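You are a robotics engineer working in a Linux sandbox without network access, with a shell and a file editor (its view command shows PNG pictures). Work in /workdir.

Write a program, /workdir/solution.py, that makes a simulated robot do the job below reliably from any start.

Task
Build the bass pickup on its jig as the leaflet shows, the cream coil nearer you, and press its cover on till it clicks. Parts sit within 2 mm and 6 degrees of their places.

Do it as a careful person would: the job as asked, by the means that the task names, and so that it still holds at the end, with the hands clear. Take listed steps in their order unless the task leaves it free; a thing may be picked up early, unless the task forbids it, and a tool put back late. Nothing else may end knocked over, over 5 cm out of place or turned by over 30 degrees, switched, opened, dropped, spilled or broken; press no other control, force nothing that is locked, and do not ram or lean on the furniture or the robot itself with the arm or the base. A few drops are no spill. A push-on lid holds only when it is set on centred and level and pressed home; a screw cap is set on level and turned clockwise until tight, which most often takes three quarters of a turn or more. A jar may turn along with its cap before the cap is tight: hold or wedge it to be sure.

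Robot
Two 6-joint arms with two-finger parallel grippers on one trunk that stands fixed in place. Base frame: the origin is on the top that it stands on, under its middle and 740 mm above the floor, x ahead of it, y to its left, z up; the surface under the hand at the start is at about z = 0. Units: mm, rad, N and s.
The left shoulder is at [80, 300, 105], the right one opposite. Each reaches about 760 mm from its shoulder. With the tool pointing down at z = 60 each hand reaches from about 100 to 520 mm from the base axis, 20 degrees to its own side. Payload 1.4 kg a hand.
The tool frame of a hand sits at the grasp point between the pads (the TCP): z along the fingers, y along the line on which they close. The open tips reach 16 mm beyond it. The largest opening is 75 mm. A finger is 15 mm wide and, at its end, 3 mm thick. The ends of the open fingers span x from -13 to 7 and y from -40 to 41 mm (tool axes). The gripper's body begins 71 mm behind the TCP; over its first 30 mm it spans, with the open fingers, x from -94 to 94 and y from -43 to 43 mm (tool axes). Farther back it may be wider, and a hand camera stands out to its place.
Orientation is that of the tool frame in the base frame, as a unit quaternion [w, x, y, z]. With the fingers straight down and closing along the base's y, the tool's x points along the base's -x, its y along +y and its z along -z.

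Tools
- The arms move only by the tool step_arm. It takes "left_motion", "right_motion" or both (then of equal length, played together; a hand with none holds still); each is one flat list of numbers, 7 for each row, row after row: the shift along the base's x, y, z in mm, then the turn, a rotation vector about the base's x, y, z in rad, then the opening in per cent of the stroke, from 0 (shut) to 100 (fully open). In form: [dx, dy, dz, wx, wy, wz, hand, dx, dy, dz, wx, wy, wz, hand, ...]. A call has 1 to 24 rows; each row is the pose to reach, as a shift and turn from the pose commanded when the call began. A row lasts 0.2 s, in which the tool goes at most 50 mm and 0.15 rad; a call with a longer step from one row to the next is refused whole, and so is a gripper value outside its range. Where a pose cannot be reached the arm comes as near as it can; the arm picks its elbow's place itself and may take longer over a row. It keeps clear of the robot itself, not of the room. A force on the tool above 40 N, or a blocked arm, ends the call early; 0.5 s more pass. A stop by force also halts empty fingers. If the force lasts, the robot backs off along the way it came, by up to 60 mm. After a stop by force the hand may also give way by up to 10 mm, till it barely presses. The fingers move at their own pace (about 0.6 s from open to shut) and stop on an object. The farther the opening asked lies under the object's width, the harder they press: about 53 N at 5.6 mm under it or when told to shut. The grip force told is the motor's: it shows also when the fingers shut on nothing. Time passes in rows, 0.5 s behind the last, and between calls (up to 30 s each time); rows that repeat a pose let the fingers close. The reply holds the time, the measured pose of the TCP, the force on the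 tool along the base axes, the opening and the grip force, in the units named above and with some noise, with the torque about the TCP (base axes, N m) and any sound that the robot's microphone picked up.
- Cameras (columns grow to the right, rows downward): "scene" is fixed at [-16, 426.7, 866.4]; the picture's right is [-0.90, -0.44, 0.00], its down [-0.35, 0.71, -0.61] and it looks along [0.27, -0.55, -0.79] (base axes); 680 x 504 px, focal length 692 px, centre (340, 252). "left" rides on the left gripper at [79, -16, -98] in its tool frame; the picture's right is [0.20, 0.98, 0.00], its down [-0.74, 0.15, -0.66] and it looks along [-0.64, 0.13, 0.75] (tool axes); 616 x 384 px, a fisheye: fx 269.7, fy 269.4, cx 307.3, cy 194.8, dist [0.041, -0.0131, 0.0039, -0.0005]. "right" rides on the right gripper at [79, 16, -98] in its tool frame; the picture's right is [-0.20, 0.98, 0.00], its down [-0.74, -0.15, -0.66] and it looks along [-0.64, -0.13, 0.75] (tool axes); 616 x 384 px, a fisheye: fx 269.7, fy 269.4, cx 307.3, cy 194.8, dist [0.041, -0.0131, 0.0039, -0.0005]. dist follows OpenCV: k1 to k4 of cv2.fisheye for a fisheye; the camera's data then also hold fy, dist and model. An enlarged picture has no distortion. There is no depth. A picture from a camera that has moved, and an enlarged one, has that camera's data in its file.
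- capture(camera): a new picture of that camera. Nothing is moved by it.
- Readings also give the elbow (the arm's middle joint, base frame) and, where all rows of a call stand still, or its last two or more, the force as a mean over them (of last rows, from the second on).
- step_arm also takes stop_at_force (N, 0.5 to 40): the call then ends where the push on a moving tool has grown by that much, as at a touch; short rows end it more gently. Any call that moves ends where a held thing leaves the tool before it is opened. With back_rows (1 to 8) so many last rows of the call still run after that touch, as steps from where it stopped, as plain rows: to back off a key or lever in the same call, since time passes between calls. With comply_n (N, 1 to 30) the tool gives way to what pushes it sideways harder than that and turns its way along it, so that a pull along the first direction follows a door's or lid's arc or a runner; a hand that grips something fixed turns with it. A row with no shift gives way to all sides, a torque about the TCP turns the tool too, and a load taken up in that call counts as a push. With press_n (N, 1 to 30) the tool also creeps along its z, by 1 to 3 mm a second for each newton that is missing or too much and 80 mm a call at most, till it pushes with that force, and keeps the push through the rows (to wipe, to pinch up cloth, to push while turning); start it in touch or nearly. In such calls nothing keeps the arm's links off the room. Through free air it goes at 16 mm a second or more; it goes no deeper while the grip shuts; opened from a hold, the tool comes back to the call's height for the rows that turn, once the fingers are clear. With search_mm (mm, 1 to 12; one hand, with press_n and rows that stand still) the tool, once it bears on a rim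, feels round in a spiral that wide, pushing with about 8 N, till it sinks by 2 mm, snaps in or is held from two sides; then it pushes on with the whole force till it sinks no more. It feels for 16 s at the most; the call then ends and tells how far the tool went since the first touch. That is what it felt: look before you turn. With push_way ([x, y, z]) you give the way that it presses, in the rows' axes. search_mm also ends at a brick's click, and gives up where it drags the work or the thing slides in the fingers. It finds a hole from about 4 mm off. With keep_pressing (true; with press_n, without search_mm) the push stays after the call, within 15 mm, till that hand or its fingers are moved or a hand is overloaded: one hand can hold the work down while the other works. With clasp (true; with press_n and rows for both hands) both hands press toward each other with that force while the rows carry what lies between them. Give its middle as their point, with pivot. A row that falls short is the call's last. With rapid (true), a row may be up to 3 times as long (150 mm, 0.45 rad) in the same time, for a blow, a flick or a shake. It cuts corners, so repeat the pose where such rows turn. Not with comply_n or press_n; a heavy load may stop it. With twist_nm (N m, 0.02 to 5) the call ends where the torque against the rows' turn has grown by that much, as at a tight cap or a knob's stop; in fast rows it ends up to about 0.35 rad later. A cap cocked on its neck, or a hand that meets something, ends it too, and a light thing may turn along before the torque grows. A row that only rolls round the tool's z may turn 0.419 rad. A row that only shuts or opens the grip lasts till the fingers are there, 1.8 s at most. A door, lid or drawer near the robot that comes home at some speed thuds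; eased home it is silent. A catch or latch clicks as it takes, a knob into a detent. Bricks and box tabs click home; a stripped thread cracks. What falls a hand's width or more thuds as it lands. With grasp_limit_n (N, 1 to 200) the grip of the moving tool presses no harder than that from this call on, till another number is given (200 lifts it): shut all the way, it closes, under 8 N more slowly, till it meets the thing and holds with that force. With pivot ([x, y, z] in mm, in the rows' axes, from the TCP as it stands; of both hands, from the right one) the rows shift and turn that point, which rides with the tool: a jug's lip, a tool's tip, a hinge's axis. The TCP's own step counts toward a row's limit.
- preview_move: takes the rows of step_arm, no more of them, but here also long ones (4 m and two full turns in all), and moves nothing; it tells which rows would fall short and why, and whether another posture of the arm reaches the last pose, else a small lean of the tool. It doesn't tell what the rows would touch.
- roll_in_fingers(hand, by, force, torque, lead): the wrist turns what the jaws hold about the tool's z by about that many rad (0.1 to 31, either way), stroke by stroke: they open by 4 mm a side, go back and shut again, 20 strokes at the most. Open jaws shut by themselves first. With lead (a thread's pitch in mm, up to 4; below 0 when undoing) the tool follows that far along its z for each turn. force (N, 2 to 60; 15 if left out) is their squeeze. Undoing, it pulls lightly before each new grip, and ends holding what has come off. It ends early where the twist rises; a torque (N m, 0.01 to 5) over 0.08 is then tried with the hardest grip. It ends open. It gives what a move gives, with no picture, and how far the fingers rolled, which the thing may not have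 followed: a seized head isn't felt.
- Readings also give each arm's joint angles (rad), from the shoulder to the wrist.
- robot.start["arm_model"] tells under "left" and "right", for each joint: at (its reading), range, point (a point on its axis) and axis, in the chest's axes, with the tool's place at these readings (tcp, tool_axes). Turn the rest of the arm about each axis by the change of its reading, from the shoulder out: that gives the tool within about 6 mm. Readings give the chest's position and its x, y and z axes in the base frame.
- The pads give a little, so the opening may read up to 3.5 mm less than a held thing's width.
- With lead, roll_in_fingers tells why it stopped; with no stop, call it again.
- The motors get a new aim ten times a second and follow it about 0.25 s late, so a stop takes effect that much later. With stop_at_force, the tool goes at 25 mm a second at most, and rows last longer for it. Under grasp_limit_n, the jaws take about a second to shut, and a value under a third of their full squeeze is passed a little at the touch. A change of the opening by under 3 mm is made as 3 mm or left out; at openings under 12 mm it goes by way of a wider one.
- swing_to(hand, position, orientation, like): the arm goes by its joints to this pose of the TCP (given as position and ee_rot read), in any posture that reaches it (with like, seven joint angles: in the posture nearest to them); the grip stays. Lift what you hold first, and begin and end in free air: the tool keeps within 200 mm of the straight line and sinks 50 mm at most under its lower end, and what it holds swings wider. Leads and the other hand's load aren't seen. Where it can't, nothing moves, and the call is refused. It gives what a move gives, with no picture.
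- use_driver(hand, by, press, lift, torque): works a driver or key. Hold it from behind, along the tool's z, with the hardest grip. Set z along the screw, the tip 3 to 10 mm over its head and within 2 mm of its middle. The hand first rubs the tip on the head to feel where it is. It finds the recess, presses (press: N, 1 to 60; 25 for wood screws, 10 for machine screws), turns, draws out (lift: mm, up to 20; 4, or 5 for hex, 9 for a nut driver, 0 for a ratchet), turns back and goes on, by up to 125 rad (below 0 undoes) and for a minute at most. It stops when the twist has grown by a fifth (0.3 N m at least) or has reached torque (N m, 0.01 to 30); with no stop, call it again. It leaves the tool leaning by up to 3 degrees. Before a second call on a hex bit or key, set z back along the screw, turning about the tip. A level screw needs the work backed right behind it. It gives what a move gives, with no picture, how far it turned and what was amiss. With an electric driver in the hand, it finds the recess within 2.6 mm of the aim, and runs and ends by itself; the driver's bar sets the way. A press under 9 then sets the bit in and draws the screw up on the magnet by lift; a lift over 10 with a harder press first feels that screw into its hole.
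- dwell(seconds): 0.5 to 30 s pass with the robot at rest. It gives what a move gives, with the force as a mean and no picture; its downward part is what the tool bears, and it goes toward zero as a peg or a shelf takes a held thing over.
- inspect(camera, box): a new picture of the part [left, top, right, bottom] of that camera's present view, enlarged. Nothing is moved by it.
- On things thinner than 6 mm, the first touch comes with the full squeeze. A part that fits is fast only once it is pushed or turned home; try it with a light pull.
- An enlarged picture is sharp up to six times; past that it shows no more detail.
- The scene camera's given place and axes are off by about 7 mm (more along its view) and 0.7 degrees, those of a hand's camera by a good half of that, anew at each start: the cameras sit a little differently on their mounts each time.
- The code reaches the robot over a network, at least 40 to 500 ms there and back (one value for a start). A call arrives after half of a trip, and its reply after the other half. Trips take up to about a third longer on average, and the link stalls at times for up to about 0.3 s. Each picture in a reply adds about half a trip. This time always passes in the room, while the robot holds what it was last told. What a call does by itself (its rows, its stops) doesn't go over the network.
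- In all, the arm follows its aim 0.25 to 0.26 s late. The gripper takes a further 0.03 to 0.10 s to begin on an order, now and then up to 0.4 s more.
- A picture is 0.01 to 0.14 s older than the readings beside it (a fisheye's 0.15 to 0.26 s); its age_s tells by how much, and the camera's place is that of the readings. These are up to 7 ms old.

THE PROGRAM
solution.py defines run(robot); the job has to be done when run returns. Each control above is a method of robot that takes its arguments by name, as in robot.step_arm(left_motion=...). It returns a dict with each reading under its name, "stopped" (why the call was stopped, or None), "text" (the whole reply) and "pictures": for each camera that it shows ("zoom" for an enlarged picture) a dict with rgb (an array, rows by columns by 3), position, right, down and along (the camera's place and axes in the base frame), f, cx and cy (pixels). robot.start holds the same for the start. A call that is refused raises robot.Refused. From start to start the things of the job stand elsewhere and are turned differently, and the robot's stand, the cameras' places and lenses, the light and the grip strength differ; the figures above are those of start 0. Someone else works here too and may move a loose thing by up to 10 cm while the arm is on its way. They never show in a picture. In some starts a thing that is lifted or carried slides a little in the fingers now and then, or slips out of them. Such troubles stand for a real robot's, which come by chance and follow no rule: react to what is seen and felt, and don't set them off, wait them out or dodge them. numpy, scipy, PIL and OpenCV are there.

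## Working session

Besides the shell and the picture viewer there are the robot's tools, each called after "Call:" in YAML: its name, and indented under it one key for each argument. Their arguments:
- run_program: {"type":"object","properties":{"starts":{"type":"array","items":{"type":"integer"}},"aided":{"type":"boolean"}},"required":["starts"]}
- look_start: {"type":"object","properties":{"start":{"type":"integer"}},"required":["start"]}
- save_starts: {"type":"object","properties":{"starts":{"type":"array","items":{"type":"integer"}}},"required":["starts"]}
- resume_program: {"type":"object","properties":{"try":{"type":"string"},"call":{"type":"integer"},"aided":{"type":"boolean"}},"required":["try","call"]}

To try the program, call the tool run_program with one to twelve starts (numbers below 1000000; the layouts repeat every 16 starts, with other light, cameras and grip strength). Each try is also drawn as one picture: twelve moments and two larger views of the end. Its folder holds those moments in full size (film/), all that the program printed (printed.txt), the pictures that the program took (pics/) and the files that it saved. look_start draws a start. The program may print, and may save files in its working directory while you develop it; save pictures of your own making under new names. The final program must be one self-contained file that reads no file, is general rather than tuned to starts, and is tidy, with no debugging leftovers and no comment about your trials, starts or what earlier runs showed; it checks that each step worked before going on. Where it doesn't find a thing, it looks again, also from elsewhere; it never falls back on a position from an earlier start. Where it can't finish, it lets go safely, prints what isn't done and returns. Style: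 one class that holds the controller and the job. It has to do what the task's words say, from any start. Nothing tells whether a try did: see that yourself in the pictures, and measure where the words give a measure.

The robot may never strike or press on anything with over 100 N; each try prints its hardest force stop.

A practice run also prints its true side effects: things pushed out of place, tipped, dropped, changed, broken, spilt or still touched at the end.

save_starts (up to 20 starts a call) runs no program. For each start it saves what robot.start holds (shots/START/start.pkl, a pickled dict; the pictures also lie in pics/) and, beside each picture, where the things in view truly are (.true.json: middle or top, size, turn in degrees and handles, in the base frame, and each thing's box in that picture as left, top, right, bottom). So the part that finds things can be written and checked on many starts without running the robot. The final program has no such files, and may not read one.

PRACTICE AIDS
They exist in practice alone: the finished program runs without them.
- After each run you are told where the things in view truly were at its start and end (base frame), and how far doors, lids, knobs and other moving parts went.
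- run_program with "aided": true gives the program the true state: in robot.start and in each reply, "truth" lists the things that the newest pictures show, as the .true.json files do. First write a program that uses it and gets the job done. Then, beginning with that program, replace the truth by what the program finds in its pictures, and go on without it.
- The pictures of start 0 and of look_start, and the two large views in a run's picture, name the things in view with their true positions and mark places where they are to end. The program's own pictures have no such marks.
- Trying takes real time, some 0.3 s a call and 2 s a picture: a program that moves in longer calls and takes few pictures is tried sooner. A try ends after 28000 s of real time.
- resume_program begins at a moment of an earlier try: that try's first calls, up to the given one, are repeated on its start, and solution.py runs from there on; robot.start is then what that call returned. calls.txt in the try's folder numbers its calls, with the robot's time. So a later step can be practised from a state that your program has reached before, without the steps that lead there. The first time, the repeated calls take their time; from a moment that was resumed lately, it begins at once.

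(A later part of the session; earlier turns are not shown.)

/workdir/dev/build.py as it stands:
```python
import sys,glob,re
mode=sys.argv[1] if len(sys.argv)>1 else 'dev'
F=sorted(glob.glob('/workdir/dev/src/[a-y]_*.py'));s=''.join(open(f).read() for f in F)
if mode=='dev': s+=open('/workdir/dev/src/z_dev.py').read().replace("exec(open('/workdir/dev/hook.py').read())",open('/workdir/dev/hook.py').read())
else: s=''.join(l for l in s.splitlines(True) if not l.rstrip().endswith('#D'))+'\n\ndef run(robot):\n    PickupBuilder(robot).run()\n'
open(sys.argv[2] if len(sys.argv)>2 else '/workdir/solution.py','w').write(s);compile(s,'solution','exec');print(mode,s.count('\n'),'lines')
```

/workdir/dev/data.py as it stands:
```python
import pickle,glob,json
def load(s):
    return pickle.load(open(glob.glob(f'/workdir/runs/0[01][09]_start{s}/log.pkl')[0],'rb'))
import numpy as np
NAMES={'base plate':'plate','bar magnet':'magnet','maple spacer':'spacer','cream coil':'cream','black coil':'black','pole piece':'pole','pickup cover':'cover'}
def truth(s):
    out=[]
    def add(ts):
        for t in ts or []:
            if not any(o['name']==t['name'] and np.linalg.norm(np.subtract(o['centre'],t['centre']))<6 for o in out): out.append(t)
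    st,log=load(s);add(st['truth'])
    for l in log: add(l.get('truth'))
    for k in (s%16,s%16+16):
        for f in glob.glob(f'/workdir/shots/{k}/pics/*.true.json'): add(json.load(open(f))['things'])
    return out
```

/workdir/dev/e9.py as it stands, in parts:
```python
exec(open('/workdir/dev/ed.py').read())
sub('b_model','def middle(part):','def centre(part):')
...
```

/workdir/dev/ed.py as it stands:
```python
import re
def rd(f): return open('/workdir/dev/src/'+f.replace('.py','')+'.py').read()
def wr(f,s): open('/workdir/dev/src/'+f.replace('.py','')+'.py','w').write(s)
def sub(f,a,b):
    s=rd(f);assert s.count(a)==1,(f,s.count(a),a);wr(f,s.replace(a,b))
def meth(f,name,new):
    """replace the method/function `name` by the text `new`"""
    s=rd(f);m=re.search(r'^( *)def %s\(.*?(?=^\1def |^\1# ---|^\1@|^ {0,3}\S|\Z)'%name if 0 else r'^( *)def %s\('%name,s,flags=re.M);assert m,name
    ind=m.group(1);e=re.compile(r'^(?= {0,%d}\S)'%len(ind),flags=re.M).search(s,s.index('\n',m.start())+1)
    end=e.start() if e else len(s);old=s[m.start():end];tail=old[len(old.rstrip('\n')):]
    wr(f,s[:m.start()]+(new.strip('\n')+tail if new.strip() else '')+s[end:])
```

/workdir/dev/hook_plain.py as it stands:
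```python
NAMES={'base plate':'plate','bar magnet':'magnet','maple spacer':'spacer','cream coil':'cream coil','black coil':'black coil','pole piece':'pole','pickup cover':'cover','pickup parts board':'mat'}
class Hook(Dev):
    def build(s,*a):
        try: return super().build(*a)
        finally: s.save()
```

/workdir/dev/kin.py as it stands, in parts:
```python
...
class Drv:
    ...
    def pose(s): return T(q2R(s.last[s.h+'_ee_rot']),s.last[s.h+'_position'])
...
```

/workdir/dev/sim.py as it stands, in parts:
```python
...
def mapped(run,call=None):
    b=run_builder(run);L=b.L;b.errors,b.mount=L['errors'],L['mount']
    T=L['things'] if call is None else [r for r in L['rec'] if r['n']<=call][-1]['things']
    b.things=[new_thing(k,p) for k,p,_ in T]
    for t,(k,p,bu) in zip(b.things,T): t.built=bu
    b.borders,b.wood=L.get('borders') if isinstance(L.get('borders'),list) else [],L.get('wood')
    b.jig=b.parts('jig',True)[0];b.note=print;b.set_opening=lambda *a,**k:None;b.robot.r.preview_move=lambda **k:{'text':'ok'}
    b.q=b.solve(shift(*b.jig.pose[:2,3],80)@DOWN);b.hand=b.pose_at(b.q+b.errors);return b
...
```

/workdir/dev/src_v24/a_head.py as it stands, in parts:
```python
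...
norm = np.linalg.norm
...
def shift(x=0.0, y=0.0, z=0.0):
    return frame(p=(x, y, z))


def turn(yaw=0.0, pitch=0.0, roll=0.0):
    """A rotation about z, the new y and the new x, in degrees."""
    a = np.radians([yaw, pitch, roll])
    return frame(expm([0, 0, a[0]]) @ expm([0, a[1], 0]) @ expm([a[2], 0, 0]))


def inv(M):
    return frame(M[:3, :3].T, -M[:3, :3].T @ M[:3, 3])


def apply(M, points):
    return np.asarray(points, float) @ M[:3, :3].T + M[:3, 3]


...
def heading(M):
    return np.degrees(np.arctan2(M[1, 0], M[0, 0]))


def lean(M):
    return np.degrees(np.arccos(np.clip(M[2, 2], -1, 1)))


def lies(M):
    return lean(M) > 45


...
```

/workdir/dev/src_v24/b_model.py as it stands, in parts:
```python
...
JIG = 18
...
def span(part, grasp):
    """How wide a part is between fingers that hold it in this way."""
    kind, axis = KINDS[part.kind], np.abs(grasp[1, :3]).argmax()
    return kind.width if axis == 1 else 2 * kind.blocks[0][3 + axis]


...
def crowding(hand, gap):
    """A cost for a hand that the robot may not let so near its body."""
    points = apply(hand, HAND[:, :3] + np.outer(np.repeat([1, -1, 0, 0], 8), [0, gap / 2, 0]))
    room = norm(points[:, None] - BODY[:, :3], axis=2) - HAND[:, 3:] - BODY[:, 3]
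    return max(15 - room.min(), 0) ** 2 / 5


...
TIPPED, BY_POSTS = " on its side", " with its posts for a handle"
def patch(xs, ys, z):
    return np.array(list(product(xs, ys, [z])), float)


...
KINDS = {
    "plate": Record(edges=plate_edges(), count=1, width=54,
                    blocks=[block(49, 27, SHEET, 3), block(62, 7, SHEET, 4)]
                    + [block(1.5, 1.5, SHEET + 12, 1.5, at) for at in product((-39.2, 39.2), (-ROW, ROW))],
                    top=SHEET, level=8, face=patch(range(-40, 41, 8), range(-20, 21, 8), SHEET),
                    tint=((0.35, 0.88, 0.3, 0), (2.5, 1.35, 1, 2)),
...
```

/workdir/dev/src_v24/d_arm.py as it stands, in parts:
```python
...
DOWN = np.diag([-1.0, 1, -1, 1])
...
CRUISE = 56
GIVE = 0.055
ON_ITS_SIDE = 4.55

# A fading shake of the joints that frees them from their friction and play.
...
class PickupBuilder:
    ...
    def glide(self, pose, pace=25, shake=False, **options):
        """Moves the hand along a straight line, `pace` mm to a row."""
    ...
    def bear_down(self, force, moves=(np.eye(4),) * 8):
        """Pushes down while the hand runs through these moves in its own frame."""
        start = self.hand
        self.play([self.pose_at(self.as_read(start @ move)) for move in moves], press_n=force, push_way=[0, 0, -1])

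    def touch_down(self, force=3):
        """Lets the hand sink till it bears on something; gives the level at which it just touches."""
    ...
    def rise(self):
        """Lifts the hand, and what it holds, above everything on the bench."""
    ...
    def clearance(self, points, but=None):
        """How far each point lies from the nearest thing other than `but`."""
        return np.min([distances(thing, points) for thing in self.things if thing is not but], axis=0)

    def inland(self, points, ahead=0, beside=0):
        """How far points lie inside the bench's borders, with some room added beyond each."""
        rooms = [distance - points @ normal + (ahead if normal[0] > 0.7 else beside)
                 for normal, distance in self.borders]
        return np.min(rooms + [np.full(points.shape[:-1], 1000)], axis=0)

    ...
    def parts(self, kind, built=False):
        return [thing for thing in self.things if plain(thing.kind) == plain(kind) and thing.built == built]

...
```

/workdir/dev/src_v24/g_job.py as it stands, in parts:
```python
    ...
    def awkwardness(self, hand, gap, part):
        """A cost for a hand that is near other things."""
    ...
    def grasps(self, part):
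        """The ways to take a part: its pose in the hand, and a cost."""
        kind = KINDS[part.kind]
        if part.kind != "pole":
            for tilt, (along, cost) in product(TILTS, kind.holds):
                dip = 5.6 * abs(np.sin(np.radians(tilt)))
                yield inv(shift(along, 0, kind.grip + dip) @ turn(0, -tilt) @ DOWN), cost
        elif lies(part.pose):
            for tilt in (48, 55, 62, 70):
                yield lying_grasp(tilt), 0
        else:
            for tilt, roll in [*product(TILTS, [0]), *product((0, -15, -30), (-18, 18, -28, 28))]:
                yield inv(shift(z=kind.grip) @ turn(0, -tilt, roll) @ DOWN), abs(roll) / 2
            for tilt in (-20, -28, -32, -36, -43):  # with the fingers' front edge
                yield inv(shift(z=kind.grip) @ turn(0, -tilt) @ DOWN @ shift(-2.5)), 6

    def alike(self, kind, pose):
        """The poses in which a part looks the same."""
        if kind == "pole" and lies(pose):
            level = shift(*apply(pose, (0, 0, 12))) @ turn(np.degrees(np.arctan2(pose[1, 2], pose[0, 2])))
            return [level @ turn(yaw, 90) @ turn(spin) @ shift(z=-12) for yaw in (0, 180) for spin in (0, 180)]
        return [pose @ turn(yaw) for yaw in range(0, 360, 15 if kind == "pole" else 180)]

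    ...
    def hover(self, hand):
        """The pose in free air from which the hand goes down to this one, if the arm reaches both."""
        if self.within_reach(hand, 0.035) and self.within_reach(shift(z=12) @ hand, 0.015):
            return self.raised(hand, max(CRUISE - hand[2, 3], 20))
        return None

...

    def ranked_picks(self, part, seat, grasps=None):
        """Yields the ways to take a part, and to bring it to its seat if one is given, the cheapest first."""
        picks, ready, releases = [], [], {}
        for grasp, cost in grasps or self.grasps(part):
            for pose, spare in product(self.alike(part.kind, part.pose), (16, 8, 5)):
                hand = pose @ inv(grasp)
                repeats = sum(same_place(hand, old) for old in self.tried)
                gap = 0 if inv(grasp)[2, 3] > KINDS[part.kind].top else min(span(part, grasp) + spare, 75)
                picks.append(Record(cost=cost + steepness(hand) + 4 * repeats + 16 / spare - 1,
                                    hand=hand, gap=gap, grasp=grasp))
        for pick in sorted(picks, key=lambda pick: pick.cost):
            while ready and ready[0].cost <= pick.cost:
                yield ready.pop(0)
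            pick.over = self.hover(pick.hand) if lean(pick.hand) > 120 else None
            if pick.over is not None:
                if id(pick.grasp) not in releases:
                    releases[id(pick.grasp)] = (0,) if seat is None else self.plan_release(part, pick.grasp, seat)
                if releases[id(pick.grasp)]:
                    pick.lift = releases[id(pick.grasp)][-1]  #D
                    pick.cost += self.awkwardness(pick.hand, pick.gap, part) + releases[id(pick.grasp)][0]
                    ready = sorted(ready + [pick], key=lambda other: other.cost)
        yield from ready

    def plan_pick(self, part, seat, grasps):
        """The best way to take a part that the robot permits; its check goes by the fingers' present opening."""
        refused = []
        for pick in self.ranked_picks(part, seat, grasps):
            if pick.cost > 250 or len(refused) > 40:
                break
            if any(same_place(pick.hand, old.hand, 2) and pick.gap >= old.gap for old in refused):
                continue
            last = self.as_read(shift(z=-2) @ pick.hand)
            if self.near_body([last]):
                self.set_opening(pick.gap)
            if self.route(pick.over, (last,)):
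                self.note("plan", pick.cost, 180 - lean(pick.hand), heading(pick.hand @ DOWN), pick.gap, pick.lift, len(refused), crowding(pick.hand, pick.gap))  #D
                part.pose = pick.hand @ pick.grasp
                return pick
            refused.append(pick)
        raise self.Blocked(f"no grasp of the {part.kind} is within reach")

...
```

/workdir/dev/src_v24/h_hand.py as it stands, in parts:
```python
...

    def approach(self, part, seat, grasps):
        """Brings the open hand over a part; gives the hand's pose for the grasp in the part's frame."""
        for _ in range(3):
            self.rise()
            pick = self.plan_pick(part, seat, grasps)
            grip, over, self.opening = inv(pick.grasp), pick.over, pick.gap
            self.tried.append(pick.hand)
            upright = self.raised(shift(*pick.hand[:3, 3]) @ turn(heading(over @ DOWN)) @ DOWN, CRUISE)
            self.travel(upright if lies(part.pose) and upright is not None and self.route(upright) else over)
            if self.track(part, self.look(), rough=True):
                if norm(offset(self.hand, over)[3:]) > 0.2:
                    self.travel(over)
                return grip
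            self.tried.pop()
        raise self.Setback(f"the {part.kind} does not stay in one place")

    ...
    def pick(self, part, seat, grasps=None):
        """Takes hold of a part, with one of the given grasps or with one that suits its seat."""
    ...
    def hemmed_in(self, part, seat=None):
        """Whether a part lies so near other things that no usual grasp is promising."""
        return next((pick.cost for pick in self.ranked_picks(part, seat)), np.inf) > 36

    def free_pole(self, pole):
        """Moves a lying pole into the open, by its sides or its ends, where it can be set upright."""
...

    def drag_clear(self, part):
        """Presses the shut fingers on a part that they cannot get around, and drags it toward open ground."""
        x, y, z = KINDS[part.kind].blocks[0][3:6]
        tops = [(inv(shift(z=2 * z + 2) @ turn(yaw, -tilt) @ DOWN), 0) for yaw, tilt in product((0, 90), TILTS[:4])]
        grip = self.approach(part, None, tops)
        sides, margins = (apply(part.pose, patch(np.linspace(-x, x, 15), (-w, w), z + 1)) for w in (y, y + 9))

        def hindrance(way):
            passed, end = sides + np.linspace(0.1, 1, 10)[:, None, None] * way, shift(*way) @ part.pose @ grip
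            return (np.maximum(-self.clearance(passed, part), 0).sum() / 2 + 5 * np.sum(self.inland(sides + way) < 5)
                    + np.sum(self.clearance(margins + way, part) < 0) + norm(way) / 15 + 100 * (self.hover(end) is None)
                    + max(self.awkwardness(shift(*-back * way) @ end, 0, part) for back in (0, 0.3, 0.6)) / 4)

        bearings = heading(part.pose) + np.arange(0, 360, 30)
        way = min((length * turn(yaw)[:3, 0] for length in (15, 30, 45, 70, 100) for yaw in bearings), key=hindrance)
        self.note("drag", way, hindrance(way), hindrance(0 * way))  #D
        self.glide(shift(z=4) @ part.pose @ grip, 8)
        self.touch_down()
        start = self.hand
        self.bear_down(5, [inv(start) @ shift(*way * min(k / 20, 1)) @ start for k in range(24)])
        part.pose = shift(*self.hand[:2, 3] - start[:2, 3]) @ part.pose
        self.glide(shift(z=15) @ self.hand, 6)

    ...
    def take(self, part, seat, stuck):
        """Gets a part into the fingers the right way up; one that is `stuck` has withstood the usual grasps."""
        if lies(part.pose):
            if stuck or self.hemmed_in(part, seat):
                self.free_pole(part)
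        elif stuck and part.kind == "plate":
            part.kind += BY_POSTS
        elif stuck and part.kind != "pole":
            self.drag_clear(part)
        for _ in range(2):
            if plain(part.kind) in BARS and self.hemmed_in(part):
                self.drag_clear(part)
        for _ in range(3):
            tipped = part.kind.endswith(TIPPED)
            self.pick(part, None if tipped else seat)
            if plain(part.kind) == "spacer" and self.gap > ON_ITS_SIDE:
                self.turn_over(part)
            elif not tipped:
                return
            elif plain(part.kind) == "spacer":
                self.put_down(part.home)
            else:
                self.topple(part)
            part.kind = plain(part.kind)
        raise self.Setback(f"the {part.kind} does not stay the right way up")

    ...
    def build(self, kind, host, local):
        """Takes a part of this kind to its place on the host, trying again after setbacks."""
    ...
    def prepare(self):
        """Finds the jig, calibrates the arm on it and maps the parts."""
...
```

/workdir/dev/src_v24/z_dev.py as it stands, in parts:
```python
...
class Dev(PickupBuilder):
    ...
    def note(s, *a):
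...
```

View /workdir/runs/046_start207/film.png

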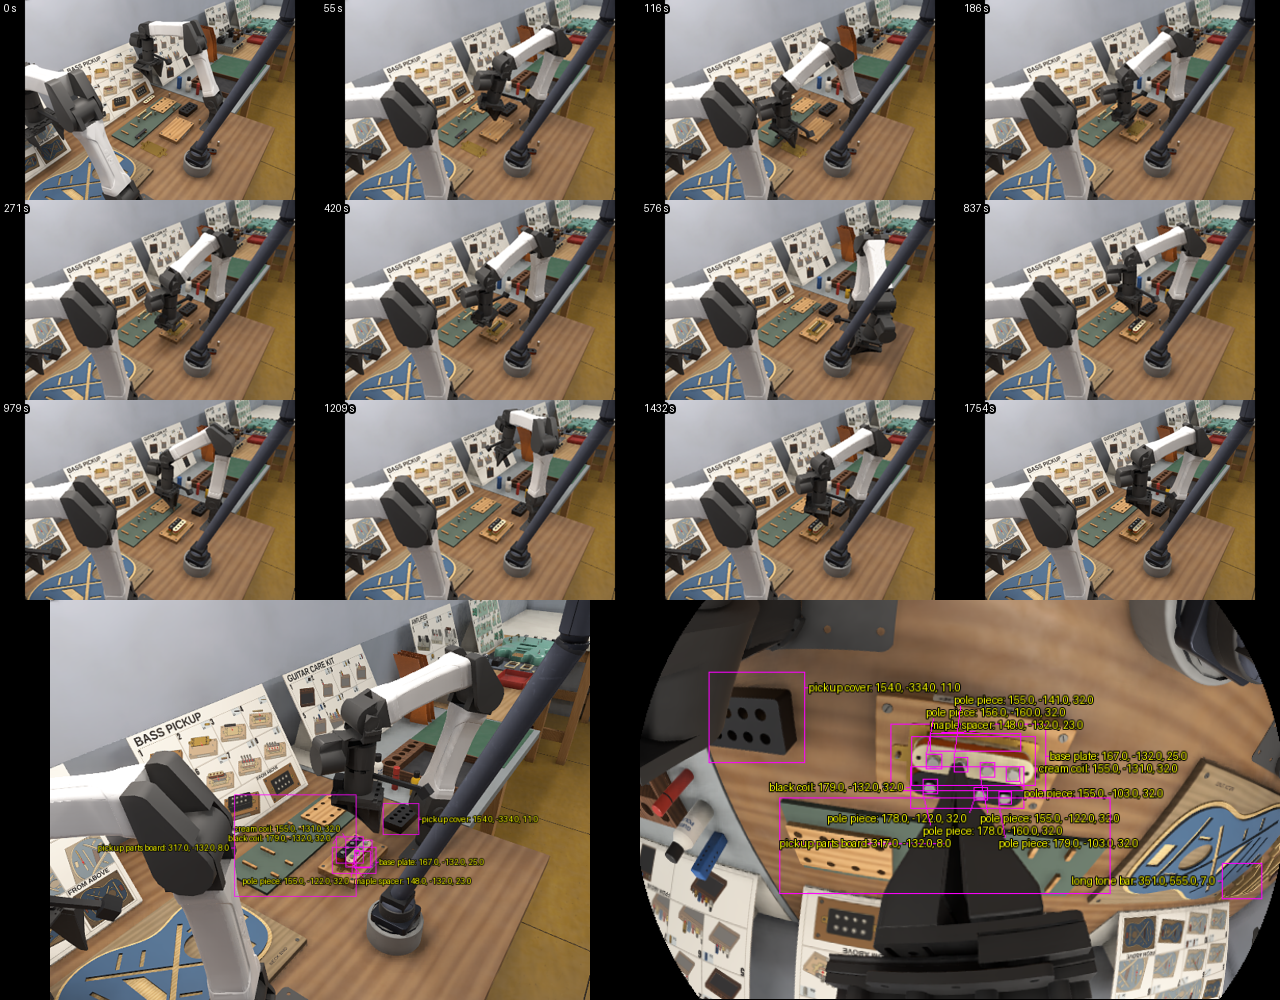

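```bash
cd /workdir; cat > /tmp/x.py <<'E'
exec(open('/workdir/dev/sim.py').read())
import time,warnings;warnings.simplefilter('ignore')
for run in sys.argv[1:]:
    b=mapped(run);r=next(x for x in b.L['rec'] if len(x['things'])>8);b=mapped(run,r['n']);b.note=lambda *a:None;b.tried=[]
    p=b.parts('plate')[0];pick=next(b.ranked_picks(p,b.jig.pose@shift(z=JIG)))
    print(run,p.pose[:3,3].round(),'cost %.1f'%pick.cost,'gap',pick.gap,'tilt %.0f'%(180-lean(pick.hand)),flush=True)
E
python3 /tmp/x.py 036_180 035_181 035_183 036_187 036_188 036_186
python3 - <<'E'
exec(open('/workdir/dev/ed.py').read())
sub('g_job','def ranked_picks(self, part, seat, grasps=None):','def ranked_picks(self, part, seat, grasps=None, shut=False):')
sub('g_job','''gap = 0 if inv(grasp)[2, 3] > KINDS[part.kind].top else min(span(part, grasp) + spare, 75)''','''gap = 0 if shut else min(span(part, grasp) + spare, 75)''')
sub('g_job','in product(self.alike(part.kind, part.pose), (16, 8, 5)):','in product(self.alike(part.kind, part.pose), (16,) if shut else (16, 8, 5)):')
sub('g_job','def plan_pick(self, part, seat, grasps):','def plan_pick(self, part, seat, grasps, shut):')
sub('g_job','for pick in self.ranked_picks(part, seat, grasps):','for pick in self.ranked_picks(part, seat, grasps, shut):')
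sub('h_hand','''    def approach(self, part, seat, grasps):
        """Brings the open hand over a part; gives''','''    def approach(self, part, seat, grasps, shut=False):
        """Brings the hand over a part; gives''')
sub('h_hand','pick = self.plan_pick(part, seat, grasps)','pick = self.plan_pick(part, seat, grasps, shut)')
meth('h_hand','drag_clear','''    def drag_way(self, part, grip):
        """The shift that brings a part to open ground within easy reach, while the hand bears on it with this grip."""
        x, y, z = KINDS[part.kind].blocks[0][3:6]
        sides, margins = (apply(part.pose, patch(np.linspace(-x, x, 15), (-w, w), z + 1)) for w in (y, y + 9))

        def hindrance(way):
            passed, end = sides + np.linspace(0.1, 1, 10)[:, None, None] * way, shift(*way) @ part.pose @ grip
            radius = norm((end - self.shoulder)[:2, 3])
            return (np.maximum(-self.clearance(passed, part), 0).sum() / 2 + 5 * np.sum(self.inland(sides + way) < 5)
                    + np.sum(self.clearance(margins + way, part) < 0) + norm(way) / 15 + 100 * (self.hover(end) is None)
                    + max(self.awkwardness(shift(*-back * way) @ end, 0, part) for back in (0, 0.3, 0.6)) / 4
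                    + max(abs(radius - 310) - 150, 0) / 3)

        bearings = heading(part.pose) + np.arange(0, 360, 30)
        return min((length * turn(yaw)[:3, 0] for length in (15, 30, 45, 70, 100) for yaw in bearings), key=hindrance)

    def drag_clear(self, part):
        """Presses the shut fingers on a part that they cannot get around, and drags it toward open ground."""
        top = shift(z=2 * KINDS[part.kind].blocks[0][5] + 2)
        touches = [(inv(top @ turn(yaw, -tilt, roll) @ DOWN @ shift(-5.6 * np.sign(tilt))), abs(roll) / 10 + yaw % 90 / 45)
                   for yaw, tilt, roll in product((0, 45, 90, 135), (0, 10, 25, 39, -20), (0, -20, 20))]
        grip = self.approach(part, None, touches, shut=True)
        way = self.drag_way(part, grip)
        self.note("drag", way)  #D
        self.glide(shift(z=4) @ part.pose @ grip, 8)
        self.touch_down()
        start = self.hand
        self.bear_down(5, [inv(start) @ shift(*way * min(k / 20, 1)) @ start for k in range(24)])
        part.pose = shift(*self.hand[:2, 3] - start[:2, 3]) @ part.pose
        self.glide(shift(z=15) @ self.hand, 6)
''')
E
python3 /tmp/x.py 036_180 035_181 035_183 036_187 036_188 036_186
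```

```text
036_180 [438.  81.  13.] cost 16.1 gap 0 tilt 30
035_181 [478.  83.  14.] cost 8.6 gap 0 tilt 30
035_183 [432. -15.  16.] cost 1.0 gap 70 tilt 1
036_187 [455. -56.   9.] cost 10.2 gap 59 tilt 26
036_188 [ 458. -232.    2.] cost 10.9 gap 0 tilt 33
036_186 [131.   8.  11.] cost 2.6 gap 70 tilt 10
036_180 [438.  81.  13.] cost 15.6 gap 70 tilt 30
035_181 [478.  83.  14.] cost 8.5 gap 70 tilt 30
035_183 [432. -15.  16.] cost 1.0 gap 70 tilt 1
036_187 [455. -56.   9.] cost 10.2 gap 59 tilt 26
036_188 [ 458. -232.    2.] cost 34.6 gap 59 tilt 13
036_186 [131.   8.  11.] cost 2.6 gap 70 tilt 10
```

```bash
cd /workdir; python3 - <<'E'
exec(open('/workdir/dev/ed.py').read())
sub('h_hand','''        if lies(part.pose):
            if stuck or self.hemmed_in(part, seat):
                self.free_pole(part)
        elif stuck and part.kind == "plate":
            part.kind += BY_POSTS
        elif stuck and part.kind != "pole":
            self.drag_clear(part)
''','''        if stuck and part.kind == "plate":
            part.kind += BY_POSTS
            stuck = self.hemmed_in(part)
        if lies(part.pose):
            if stuck or self.hemmed_in(part, seat):
                self.free_pole(part)
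        elif stuck and part.kind != "pole":
            part.kind = part.kind.replace(BY_POSTS, "")
            self.drag_clear(part)
''')
sub('h_hand','''        touches = [(inv(top @ turn(yaw, -tilt, roll) @ DOWN @ shift(-5.6 * np.sign(tilt))), abs(roll) / 10 + yaw % 90 / 45)
                   for yaw, tilt, roll in product((0, 45, 90, 135), (0, 10, 25, 39, -20), (0, -20, 20))]
''','''        touches = [(inv(top @ turn(yaw, -tilt, roll) @ DOWN @ shift(-5.6 * np.sign(tilt))), abs(roll) / 10)
                   for yaw, tilt, roll in product((0, 90, 45, 135), (0, 10, 25, 39, -20), (0, -20, 20))]
''')
E
cat > /tmp/x.py <<'E'
exec(open('/workdir/dev/sim.py').read())
import time,warnings;warnings.simplefilter('ignore')
def test(run,kind,poses,late):
  for P in poses:
    b=mapped(run);r=b.L['rec'][-12] if late else next(x for x in b.L['rec'] if len(x['things'])>8);b=mapped(run,r['n']);b.note=lambda *a:None;b.tried=[];b.body=b.parts('trunk')+b.parts('shoulder')
    p=(b.parts(kind)+b.parts(kind,True))[0];p.built=False;p.pose=P;t=time.time()
    c0=next((k.cost for k in b.ranked_picks(p,None)),np.inf)
    top = shift(z=2 * KINDS[kind].blocks[0][5] + 2)
    touches = [(inv(top @ turn(yaw, -tilt, roll) @ DOWN @ shift(-5.6 * np.sign(tilt))), abs(roll) / 10) for yaw, tilt, roll in product((0, 90, 45, 135), (0, 10, 25, 39, -20), (0, -20, 20))]
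    pick=next(b.ranked_picks(p,None,touches,True),None)
    if not pick: print(kind,P[:3,3],c0,'NO TOUCH');continue
    p.pose=pick.hand@pick.grasp;way=b.drag_way(p,inv(pick.grasp));p.pose=shift(*way*.8)@p.pose
    print(kind,P[:3,3],'cost %.0f'%c0,'touch %.1f crowd %.1f tilt %.0f head %.0f'%(pick.cost,crowding(pick.hand,0),180-lean(pick.hand),heading(pick.hand@DOWN)),'way',way,'after %.1f'%next((k.cost for k in b.ranked_picks(p,None)),np.inf),'t %.0f'%(time.time()-t),flush=True)
if sys.argv[1]=='0': test('035_191','cover',[shift(154,-334)@turn(-92),shift(152,-300)@turn(-90),shift(170,-300)@turn(0),shift(140,-230)@turn(-90),shift(20,-110)@turn(0),shift(100,0)@turn(90),shift(190,-385)@turn(0)],True)
else: test('036_180','plate',[shift(453,85,13)@turn(-53),shift(480,110,13)@turn(-53),shift(500,-100,9)@turn(-90),shift(150,-300)@turn(90),shift(100,0)@turn(90)],False)
E
(python3 /tmp/x.py 0 > /tmp/a.txt 2>&1 &); sleep 2; python3 /tmp/x.py 1; sleep 10; cat /tmp/a.txt
```

```text
plate [453.  85.  13.] cost inf touch 2.4 crowd 0.0 tilt 25 head 82 way [-39.07 -92.05   0.  ] after 0.0 t 3
plate [480. 110.  13.] cost inf touch 3.6 crowd 0.0 tilt 20 head -53 way [-39.07 -92.05   0.  ] after inf t 5
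plate [ 500. -100.    9.] cost 3 touch 0.0 crowd 0.0 tilt 0 head 135 way [ -0. -70.   0.] after 0.6 t 1
plate [ 150. -300.    0.] cost 178 touch 3.7 crowd 0.0 tilt 20 head 90 way [-7.5  12.99  0.  ] after 191.0 t 6
plate [100.   0.   0.] cost 46 touch 1.6 crowd 0.0 tilt 20 head 45 way [12.99  7.5   0.  ] after 6.6 t 4
cover [ 154. -334.    0.] cost 56 touch 3.6 crowd 0.0 tilt 20 head 88 way [69.96 -2.44  0.  ] after 0.0 t 4
cover [ 152. -300.    0.] cost 75 touch 1.6 crowd 0.0 tilt 20 head -45 way [70.  0.  0.] after 0.3 t 4
cover [ 170. -300.    0.] cost 4 touch 0.9 crowd 0.9 tilt 0 head -45 way [45. -0.  0.] after 0.8 t 2
cover [ 140. -230.    0.] cost 130 touch 1.6 crowd 0.0 tilt 20 head 0 way [ 50.  -86.6   0. ] after 0.4 t 4
cover [  20. -110.    0.] cost 2 touch 0.0 crowd 0.0 tilt 0 head -135 way [ -0. -15.   0.] after 0.1 t 1
cover [100.   0.   0.] cost 10 touch 0.0 crowd 0.0 tilt 0 head 45 way [15. -0.  0.] after 3.5 t 3
cover [ 190. -385.    0.] cost 3 touch 0.0 crowd 0.0 tilt 0 head 45 way [12.99  7.5   0.  ] after 0.7 t 2
```

```bash
cd /workdir; python3 - <<'E'
exec(open('/workdir/dev/ed.py').read())
sub('h_hand','''        start = self.hand
        self.bear_down(5, [inv(start) @ shift(*way * min(k / 20, 1)) @ start for k in range(24)])
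''','''        start, ahead = self.hand, way * (1 + TRAIL / norm(way))
        self.bear_down(5, [inv(start) @ shift(*ahead * min(k / 20, 1)) @ start for k in range(24)])
        self.note("dragged", self.hand[:2, 3] - start[:2, 3])  #D
''')
sub('d_arm','GIVE = 0.055\n','GIVE = 0.055\nTRAIL = 11\n')
E
cat > dev/hook.py <<'E'
class Hook(Dev):
    forced=None
    def approach(s,part,seat,grasps,shut=False):
        if s.forced is not None:
            P=part.pose; part.pose=shift(*s.forced)@P
            pick=next(k for k in s.ranked_picks(part,None,grasps,True) if s.hover(shift(*-s.forced)@k.hand) is not None and s.awkwardness(shift(*-s.forced)@k.hand,0,part)<8)
            part.pose=shift(*-s.forced)@pick.hand@pick.grasp; grasps=[(pick.grasp,0)]
            s.alike=lambda k,p:[p]
            try: return super().approach(part,seat,grasps,shut)
            finally: del s.alike
        return super().approach(part,seat,grasps,shut)
    def drag_way(s,part,grip):
        way,s.forced=s.forced,None
        return super().drag_way(part,grip) if way is None else way
    def place(s,part,*a):
        if part.kind=='cover': s.rise(); s.note('HELD cover'); raise RuntimeError('done')
        return super().place(part,*a)
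    def run(s):
        s.prepare()
        plate=s.parts('plate')[0]; cover=s.parts('cover')[0]; far=plate.pose[0,3]>400
        part=plate if far else cover
        s.forced=np.array((30,14,0.) if far else (-50,-37,0.)); s.drag_clear(part); s.note('pushed to',part.pose[:3,3])
        s.build(part.kind,s.jig,shift(z=JIG))
E
python3 dev/build.py dev
```

```text
dev 2109 lines
```

Call:
run_program:
  starts: [207,196]
  aided: true

```text
start 207: the program ran to its end; ended at 164 s after 80 calls; force stops 0; side effects: bp cover is still touched; picture: runs/047_start207/film.png
truly, at the start (base frame, mm): base plate middle [185.0, 16.0, 7.0], turned -179.0 degrees; bar magnet middle [274.0, -14.0, 18.0], turned -90.0 degrees; maple spacer middle [363.0, -132.0, 18.0], turned -90.0 degrees; maple spacer middle [329.0, -132.0, 18.0], turned -90.0 degrees; cream coil middle [416.0, -259.0, 7.0], turned -88.0 degrees; black coil middle [8.0, -88.0, 7.0], turned 27.0 degrees; pole piece middle [351.0, -354.0, 12.0], turned -162.0 degrees; pole piece middle [-19.0, -149.0, 12.0], turned 74.0 degrees; pole piece middle [338.0, -78.0, 20.0], turned -174.0 degrees; pole piece middle [110.0, -238.0, 12.0], turned -140.0 degrees; pole piece middle [424.0, -78.0, 12.0], turned 7.0 degrees; pole piece middle [16.0, -149.0, 12.0], turned -46.0 degrees; pole piece middle [257.0, -248.0, 20.0], turned 102.0 degrees; pole piece middle [309.0, -167.0, 20.0], turned 174.0 degrees; pickup cover middle [202.0, -297.0, 11.0], turned -94.0 degrees; leaflet middle [541.0, 423.0, 133.0], turned -90.0 degrees
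truly, at the end (base frame, mm): base plate middle [185.0, 16.0, 7.0], turned -179.0 degrees; bar magnet middle [274.0, -14.0, 18.0], turned -90.0 degrees; maple spacer middle [363.0, -132.0, 18.0], turned -90.0 degrees; maple spacer middle [329.0, -132.0, 18.0], turned -90.0 degrees; cream coil middle [416.0, -259.0, 7.0], turned -88.0 degrees; black coil middle [8.0, -88.0, 7.0], turned 27.0 degrees; pole piece middle [351.0, -354.0, 12.0], turned -162.0 degrees; pole piece middle [-19.0, -149.0, 12.0], turned 74.0 degrees; pole piece middle [338.0, -78.0, 20.0], turned -174.0 degrees; pole piece middle [110.0, -238.0, 12.0], turned -140.0 degrees; pole piece middle [424.0, -78.0, 12.0], turned 7.0 degrees; pole piece middle [16.0, -149.0, 12.0], turned -46.0 degrees; pole piece middle [257.0, -248.0, 20.0], turned 102.0 degrees; pole piece middle [309.0, -167.0, 20.0], turned 174.0 degrees; pickup cover middle [215.0, -333.0, 67.0], turned -99.0 degrees; string wax stick middle [240.0, -468.0, 34.0], turned -90.0 degrees
Trying again: no grasp of the cover is within reach.
Trying again: no grasp of the cover is within reach.
, in run
    d.run()
    ~~~~~^^
  File "solution.py", line 2099, in run
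    s.build(part.kind,s.jig,shift(z=JIG))
    ~~~~~~~^^^^^^^^^^^^^^^^^^^^^^^^^^^^^^
  File "solution.py", line 1963, in build
    self.place(part, host, local)
    ~~~~~~~~~~^^^^^^^^^^^^^^^^^^^
  File "solution.py", line 2092, in place
    if part.kind=='cover': s.rise(); s.note('HELD cover'); raise RuntimeError('done')
                                                           ^^^^^^^^^^^^^^^^^^^^^^^^^^
RuntimeError: done

start 196: the program ran to its end; ended at 1264 s after 532 calls; force stops 0; side effects: none; picture: runs/047_start196/film.png
truly, at the start (base frame, mm): base plate middle [439.0, 87.0, 19.0], turned -74.0 degrees; bar magnet middle [374.0, 36.0, 18.0], turned -90.0 degrees; maple spacer middle [463.0, -82.0, 18.0], turned -90.0 degrees; maple spacer middle [429.0, -82.0, 18.0], turned -90.0 degrees; cream coil middle [310.0, 70.0, 7.0], turned -64.0 degrees; black coil middle [148.0, -152.0, 7.0], turned 155.0 degrees; pole piece middle [419.0, -321.0, 12.0], turned 144.0 degrees; pole piece middle [492.0, -205.0, 12.0], turned 48.0 degrees; pole piece middle [227.0, -165.0, 12.0], turned 113.0 degrees; pole piece middle [519.0, -84.0, 12.0], turned -98.0 degrees; pole piece middle [238.0, 115.0, 12.0], turned -165.0 degrees; pole piece middle [246.0, -194.0, 12.0], turned 92.0 degrees; pole piece middle [262.0, -239.0, 12.0], turned -148.0 degrees; pole piece middle [280.0, -285.0, 12.0], turned -92.0 degrees; pickup cover middle [208.0, -270.0, 11.0], turned -83.0 degrees; guitar polish bottle middle [399.0, -418.0, 45.0], turned -90.0 degrees
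truly, at the end (base frame, mm): base plate middle [267.0, -82.0, 25.0], turned -90.0 degrees; bar magnet middle [373.0, 36.0, 18.0], turned -90.0 degrees; maple spacer middle [462.0, -82.0, 18.0], turned -90.0 degrees; maple spacer middle [428.0, -82.0, 18.0], turned -90.0 degrees; cream coil middle [310.0, 70.0, 7.0], turned -64.0 degrees; black coil middle [148.0, -152.0, 7.0], turned 155.0 degrees; pole piece middle [419.0, -321.0, 12.0], turned 144.0 degrees; pole piece middle [227.0, -165.0, 12.0], turned 113.0 degrees; pole piece middle [519.0, -84.0, 12.0], turned -98.0 degrees; pole piece middle [238.0, 115.0, 12.0], turned -165.0 degrees; pole piece middle [246.0, -194.0, 12.0], turned 92.0 degrees; pole piece middle [262.0, -239.0, 12.0], turned -148.0 degrees; pole piece middle [280.0, -285.0, 12.0], turned -92.0 degrees; pickup cover middle [208.0, -270.0, 11.0], turned -83.0 degrees; pickup parts board middle [416.0, -82.0, 8.0], turned -90.0 degrees; short tone bar middle [279.0, 643.0, 7.0], turned 0.0 degrees
Trying again: the plate is not where it was seen.
Trying again: the plate is not where it was seen.
Trying again: no grasp of the plate is within reach.
Trying again: no grasp of the plate is within reach.
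Trying again: the plate is not where it was seen.
```

```bash
cd /workdir && cp -r dev/src dev/src_v25 && cp dev/hook_plain.py dev/hook.py && python3 dev/build.py final && python3 -c "import ast;ast.parse(open('solution.py').read())" && wc solution.py && awk 'length>120' solution.py | head && grep -n "#D\|note(\|truth\|hook" solution.py | head; python3 -m pyflakes solution.py 2>/dev/null | head; cp solution.py dev/final_v25.py; cat runs/047_start196/notes.txt | cut -c1-220 | head -80
```

```text
final 1971 lines
 1971 12391 99393 solution.py
40 fingers 1.00
42 fingers 0.99
44 fingers 0.97
44 cal 10 [ 0.3   0.24  1.19  0.81 -4.07] [3.34 2.36 3.81] [263.44 -85.52] 1.18
44 mat 6339.95 268 [412.  -87.9]
44 border [1. 0. 0.] 551.44 190.21
44 border [ 0. -1.  0.] 367.52 387.15
44 found plate 440,80,11:0.21
44 found cover 202,-274,10:0.63 205,-293,10:0.16 201,-255,10:0.12
44 found black coil 144,-153,6:0.60 161,-162,7:0.10 127,-145,7:0.08
44 found cream coil 308,65,9:0.48 546,-123,6:0.08 315,49,9:0.08
44 found magnet 372,32,17:0.59 28,72,18:0.07
44 found spacer 426,-87,18:0.71 460,-87,18:0.69 311,231,19:0.39 427,-105,17:0.29
44 found pole 223,-168,12:0.67 237,114,12:0.59 274,-289,12:0.58 241,-198,12:0.55 256,-243,12:0.53 516,-89,12:0.48 413,-326,12:0.46 487,-211,12:0.41 126,-368,12:0.25 -42,55,12:0.20
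44 plan 0.72 13.41 152.55 0 0 0 0.00
46 track 0.96 9.80 14.36
46 drag [30. 14.  0.]
49   touch 1 15.55 [0.3 0.2 4.8]
50 dragged [37.2  20.51]
51 pushed to [473.26 103.5   14.36]
91 mat 6513.84 268 [412.  -87.9]
91 border [1. 0. 0.] 552.44 188.52
91 border [ 0. -1.  0.] 367.52 369.19
91 found plate 441,83,13:0.46 449,84,4:0.17
91 found cover 203,-274,10:0.64 205,-292,10:0.17 201,-255,10:0.14
91 found black coil 144,-153,7:0.60 127,-145,8:0.15 161,-162,7:0.09
91 found cream coil 308,66,9:0.49 548,-122,6:0.07
91 found magnet 372,32,17:0.64 507,-57,17:0.20
91 found spacer 426,-86,18:0.75 460,-87,18:0.74 311,232,19:0.37 216,-85,17:0.31
91 found pole 223,-168,12:0.65 242,-197,12:0.57 274,-289,12:0.56 257,-243,12:0.54 237,114,12:0.52 413,-327,12:0.49 517,-90,12:0.45 487,-211,12:0.44 132,-367,12:0.26 227,164,12:0.20
91 == plate [441.34  83.39  12.34] 10.12 181.70
91 plan 16.36 35.33 104.34 70 1.00 0 0.00
93 track 0.58 12.37 12.49
93 SETBACK the plate is not where it was seen 
133 mat 6476.44 268 [412.  -85.9]
133 border [1. 0. 0.] 551.44 187.78
133 border [ 0. -1.  0.] 368.52 378.02
133   doubts plate [440.7   83.83  12.15] 0.48 0.12 2.00
133 found plate 440,84,13:0.17 395,-210,16:0.05 247,-57,17:0.04
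133 found cover 203,-274,10:0.63 206,-292,10:0.18 201,-255,10:0.14
133 found black coil 144,-153,7:0.59 126,-146,7:0.15 161,-162,7:0.08
133 found cream coil 307,66,9:0.45 545,-121,7:0.10
133 found magnet 372,32,17:0.65 508,-124,17:0.18
133 found spacer 460,-86,17:0.75 425,-86,18:0.71 426,-104,17:0.30 316,169,20:0.20
133 found pole 223,-168,12:0.64 242,-197,12:0.56 237,114,12:0.55 274,-289,12:0.55 257,-243,12:0.53 413,-326,12:0.50 516,-89,12:0.45 487,-211,12:0.41 134,-367,12:0.25 227,165,12:0.19
170 mat 6392.37 268 [412.  -85.9]
170 border [1.   0.02 0.  ] 550.91 198.94
170 border [ 0. -1.  0.] 369.52 399.58
170 found plate 281,-112,17:0.04 398,-199,14:0.04 446,84,8:0.03
170 found cover 203,-274,10:0.64 200,-256,9:0.14 204,-294,10:0.11
170 found black coil 144,-153,7:0.60 126,-146,7:0.17 161,-162,7:0.09
170 found cream coil 307,65,8:0.53 296,80,10:0.06 316,49,8:0.06
170 found magnet 371,32,19:0.63 544,5,39:0.33 382,35,11:0.31
170 found spacer 460,-87,17:0.71 420,-86,21:0.62 452,-86,22:0.61 428,-86,14:0.56
170 found pole 223,-168,12:0.67 242,-198,12:0.59 413,-326,12:0.54 256,-243,12:0.52 274,-289,12:0.50 516,-90,12:0.48 487,-211,12:0.39 237,115,12:0.36 -89,93,4:0.32 111,-369,12:0.28
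170 == plate [ 281.1  -112.72   16.71] 1.96 369.20
183 study 6 282,-110,6/21:0.54 281,-110,9/16:0.53 283,-104,5/21:0.53
183 plan 2.44 1.96 89.57 70 1.00 0 0.00
185 track 0.45 0.01 13.92
185 SETBACK the plate is not where it was seen 
223 mat 6488.65 268 [412.  -87.9]
223 border [1. 0. 0.] 551.44 196.82
223 border [ 0. -1.  0.] 367.52 381.18
223   doubts plate [441.93  83.69  10.71] 0.39 0.10 2.00
223 found plate 441,83,11:0.14
223 found cover 203,-274,10:0.64 205,-293,10:0.15 201,-255,10:0.14
223 found black coil 144,-153,7:0.60 127,-145,8:0.16 162,-161,7:0.08
223 found cream coil 308,65,8:0.51 299,82,8:0.10
223 found magnet 372,32,17:0.65 504,-53,18:0.18
223 found spacer 426,-86,18:0.75 460,-87,18:0.74 426,-103,18:0.29 216,-71,18:0.27
223 found pole 223,-168,12:0.64 242,-197,12:0.57 274,-289,12:0.57 236,114,12:0.56 257,-243,12:0.53 413,-326,12:0.49 516,-90,12:0.46 487,-212,12:0.42 226,164,12:0.17 -44,-321,4:0.17
260 mat 6402.21 268 [412.  -85.9]
260 border [1.   0.02 0.  ] 550.91 197.72
260 border [ 0. -1.  0.] 369.52 389.31
260 found plate 444,84,9:0.04 283,-87,16:0.03 282,-61,13:0.02
260 found cover 203,-274,10:0.66 200,-255,9:0.14 204,-293,9:0.12
260 found black coil 144,-153,7:0.57 126,-146,7:0.17 163,-161,6:0.06
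260 found cream coil 307,65,8:0.50 301,85,2:0.07 316,49,8:0.06
260 found magnet 371,33,18:0.58 543,5,39:0.29 356,22,29:0.27
260 found spacer 422,-87,19:0.67 461,-87,14:0.64 413,-95,27:0.52 474,-80,11:0.35
```

```bash
cd /workdir && grep -v "found \(cover\|black\|cream\|magnet\|spacer\|pole\)\|border\|mat " runs/047_start196/notes.txt | cut -c1-200 | sed -n 20,90p
```

```text
170 == plate [ 281.1  -112.72   16.71] 1.96 369.20
183 study 6 282,-110,6/21:0.54 281,-110,9/16:0.53 283,-104,5/21:0.53
183 plan 2.44 1.96 89.57 70 1.00 0 0.00
185 track 0.45 0.01 13.92
185 SETBACK the plate is not where it was seen 
223   doubts plate [441.93  83.69  10.71] 0.39 0.10 2.00
223 found plate 441,83,11:0.14
260 found plate 444,84,9:0.04 283,-87,16:0.03 282,-61,13:0.02
260 == plate [444.98  83.9    8.89] 5.83 599.00
261 study 0 444,84,9/0:0.50 444,84,9/25:0.50 444,84,9/25:0.50
261 SETBACK no grasp of the plate is within reach 
298 found plate 442,83,11:0.11 399,-226,13:0.04 405,-193,36:0.01
335 found plate 444,83,10:0.03 282,-61,14:0.03 272,-84,39:0.02
335 == plate [444.59  83.27   9.51] 5.20 777.90
336 study 0 444,83,10/0:0.50 444,83,10/25:0.50 444,83,10/25:0.50
336 SETBACK no grasp of the plate is within reach 
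373   doubts plate [442.34  83.07  10.9 ] 0.38 0.08 2.00
373 found plate 442,83,11:0.14 448,84,4:0.11 246,-58,18:0.04
410 found plate 445,82,9:0.03 282,-71,15:0.03 271,-86,38:0.02
410 == plate [445.21  82.73   8.61] 5.17 958.80
411 study 0 445,82,9/0:0.50 445,82,9/25:0.50 445,82,9/25:0.50
411 plan 2.91 14.83 160.59 0 0 0 0.00
413 track 0.76 12.20 12.21
413 plan 2.35 9.42 152.29 0 0 0 0.00
415 track 0.96 9.78 14.27
415 drag [-97.39  22.71   0.  ]
418   touch 1 15.77 [0.1 1.5 3.4]
419 dragged [-99.85  28.5 ]
421 plan 4.78 15.99 105.52 70 1.00 0 0.00
423 track 0.29 10.65 14.54
423 SETBACK the plate is not where it was seen 
461   doubts plate [426.01  89.48  10.97] 0.31 0.12 1.00
461 found plate 426,89,12:0.19 399,-226,13:0.03 246,-58,18:0.03
498 found plate 429,87,8:0.08 427,99,3:0.06 394,-209,16:0.05
498 == plate [429.42  87.59   7.92] 4.91 1170.50
499 study 0 429,87,8/0:0.50 429,87,8/25:0.50 429,87,8/25:0.50
499 plan 9.22 23.77 -72.15 70 0.75 0 0.00
501 track 1.00 9.76 11.95
501 plan 10.58 29.62 101.65 70 1.00 0 0.00
504 track 0.95 9.42 12.54
506 track 0.86 9.63 12.72
509   touch 1 17.53 [-3.1 -2.7  0. ]
509 felt -0.21 [-3.1 -2.7  0. ]
513 down [-1.56 -1.18  1.65] [3.8 2.8 0.9]
514 down [0.22 0.44 0.33] [-1.2 -0.8 -0.9]
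515 grip 52.90 50.00
515 grasp [-0.    1.25 -0.    0.28 -0.    0.26]
518 held 0.93 [-1.43 -0.11  2.55  0.43 -0.08 -0.07] [0.38 0.45 0.93]
520 held 0.83 [ 0.    0.02  0.02  0.02  0.04 -0.  ] [0.83 0.87 0.8 ]
520 aim [-0.86  0.39 40.48 -0.78  0.9   0.15] 1.15
522 held 0.82 [-0.14  0.02 -0.02  0.08 -0.05  0.02] [0.82 0.82 0.82]
522 aim [-1.24 -1.53 10.33 -0.21 -0.37 -0.2 ] 1.74
524 held 0.93 [-0.49  0.03  0.06 -0.29  0.01  0.02] [0.81 0.93 0.8 ]
524 aim [-0.49  0.09  9.99  0.   -0.31 -0.04] 0.55
526 at [ 0.4   0.37  2.6   0.43 -0.15  0.2 ] [ 2.4 -2.4  3.9]
526 HEIGHT 2.60 3.80 [ 2.4 -2.4  3.9]
532 SEAT [-0.1   0.19  0.65 -0.39  0.1  -0.05] 0.23 0.92 [0.94 0.88 0.87 0.32]
532 END t 1263.20
```

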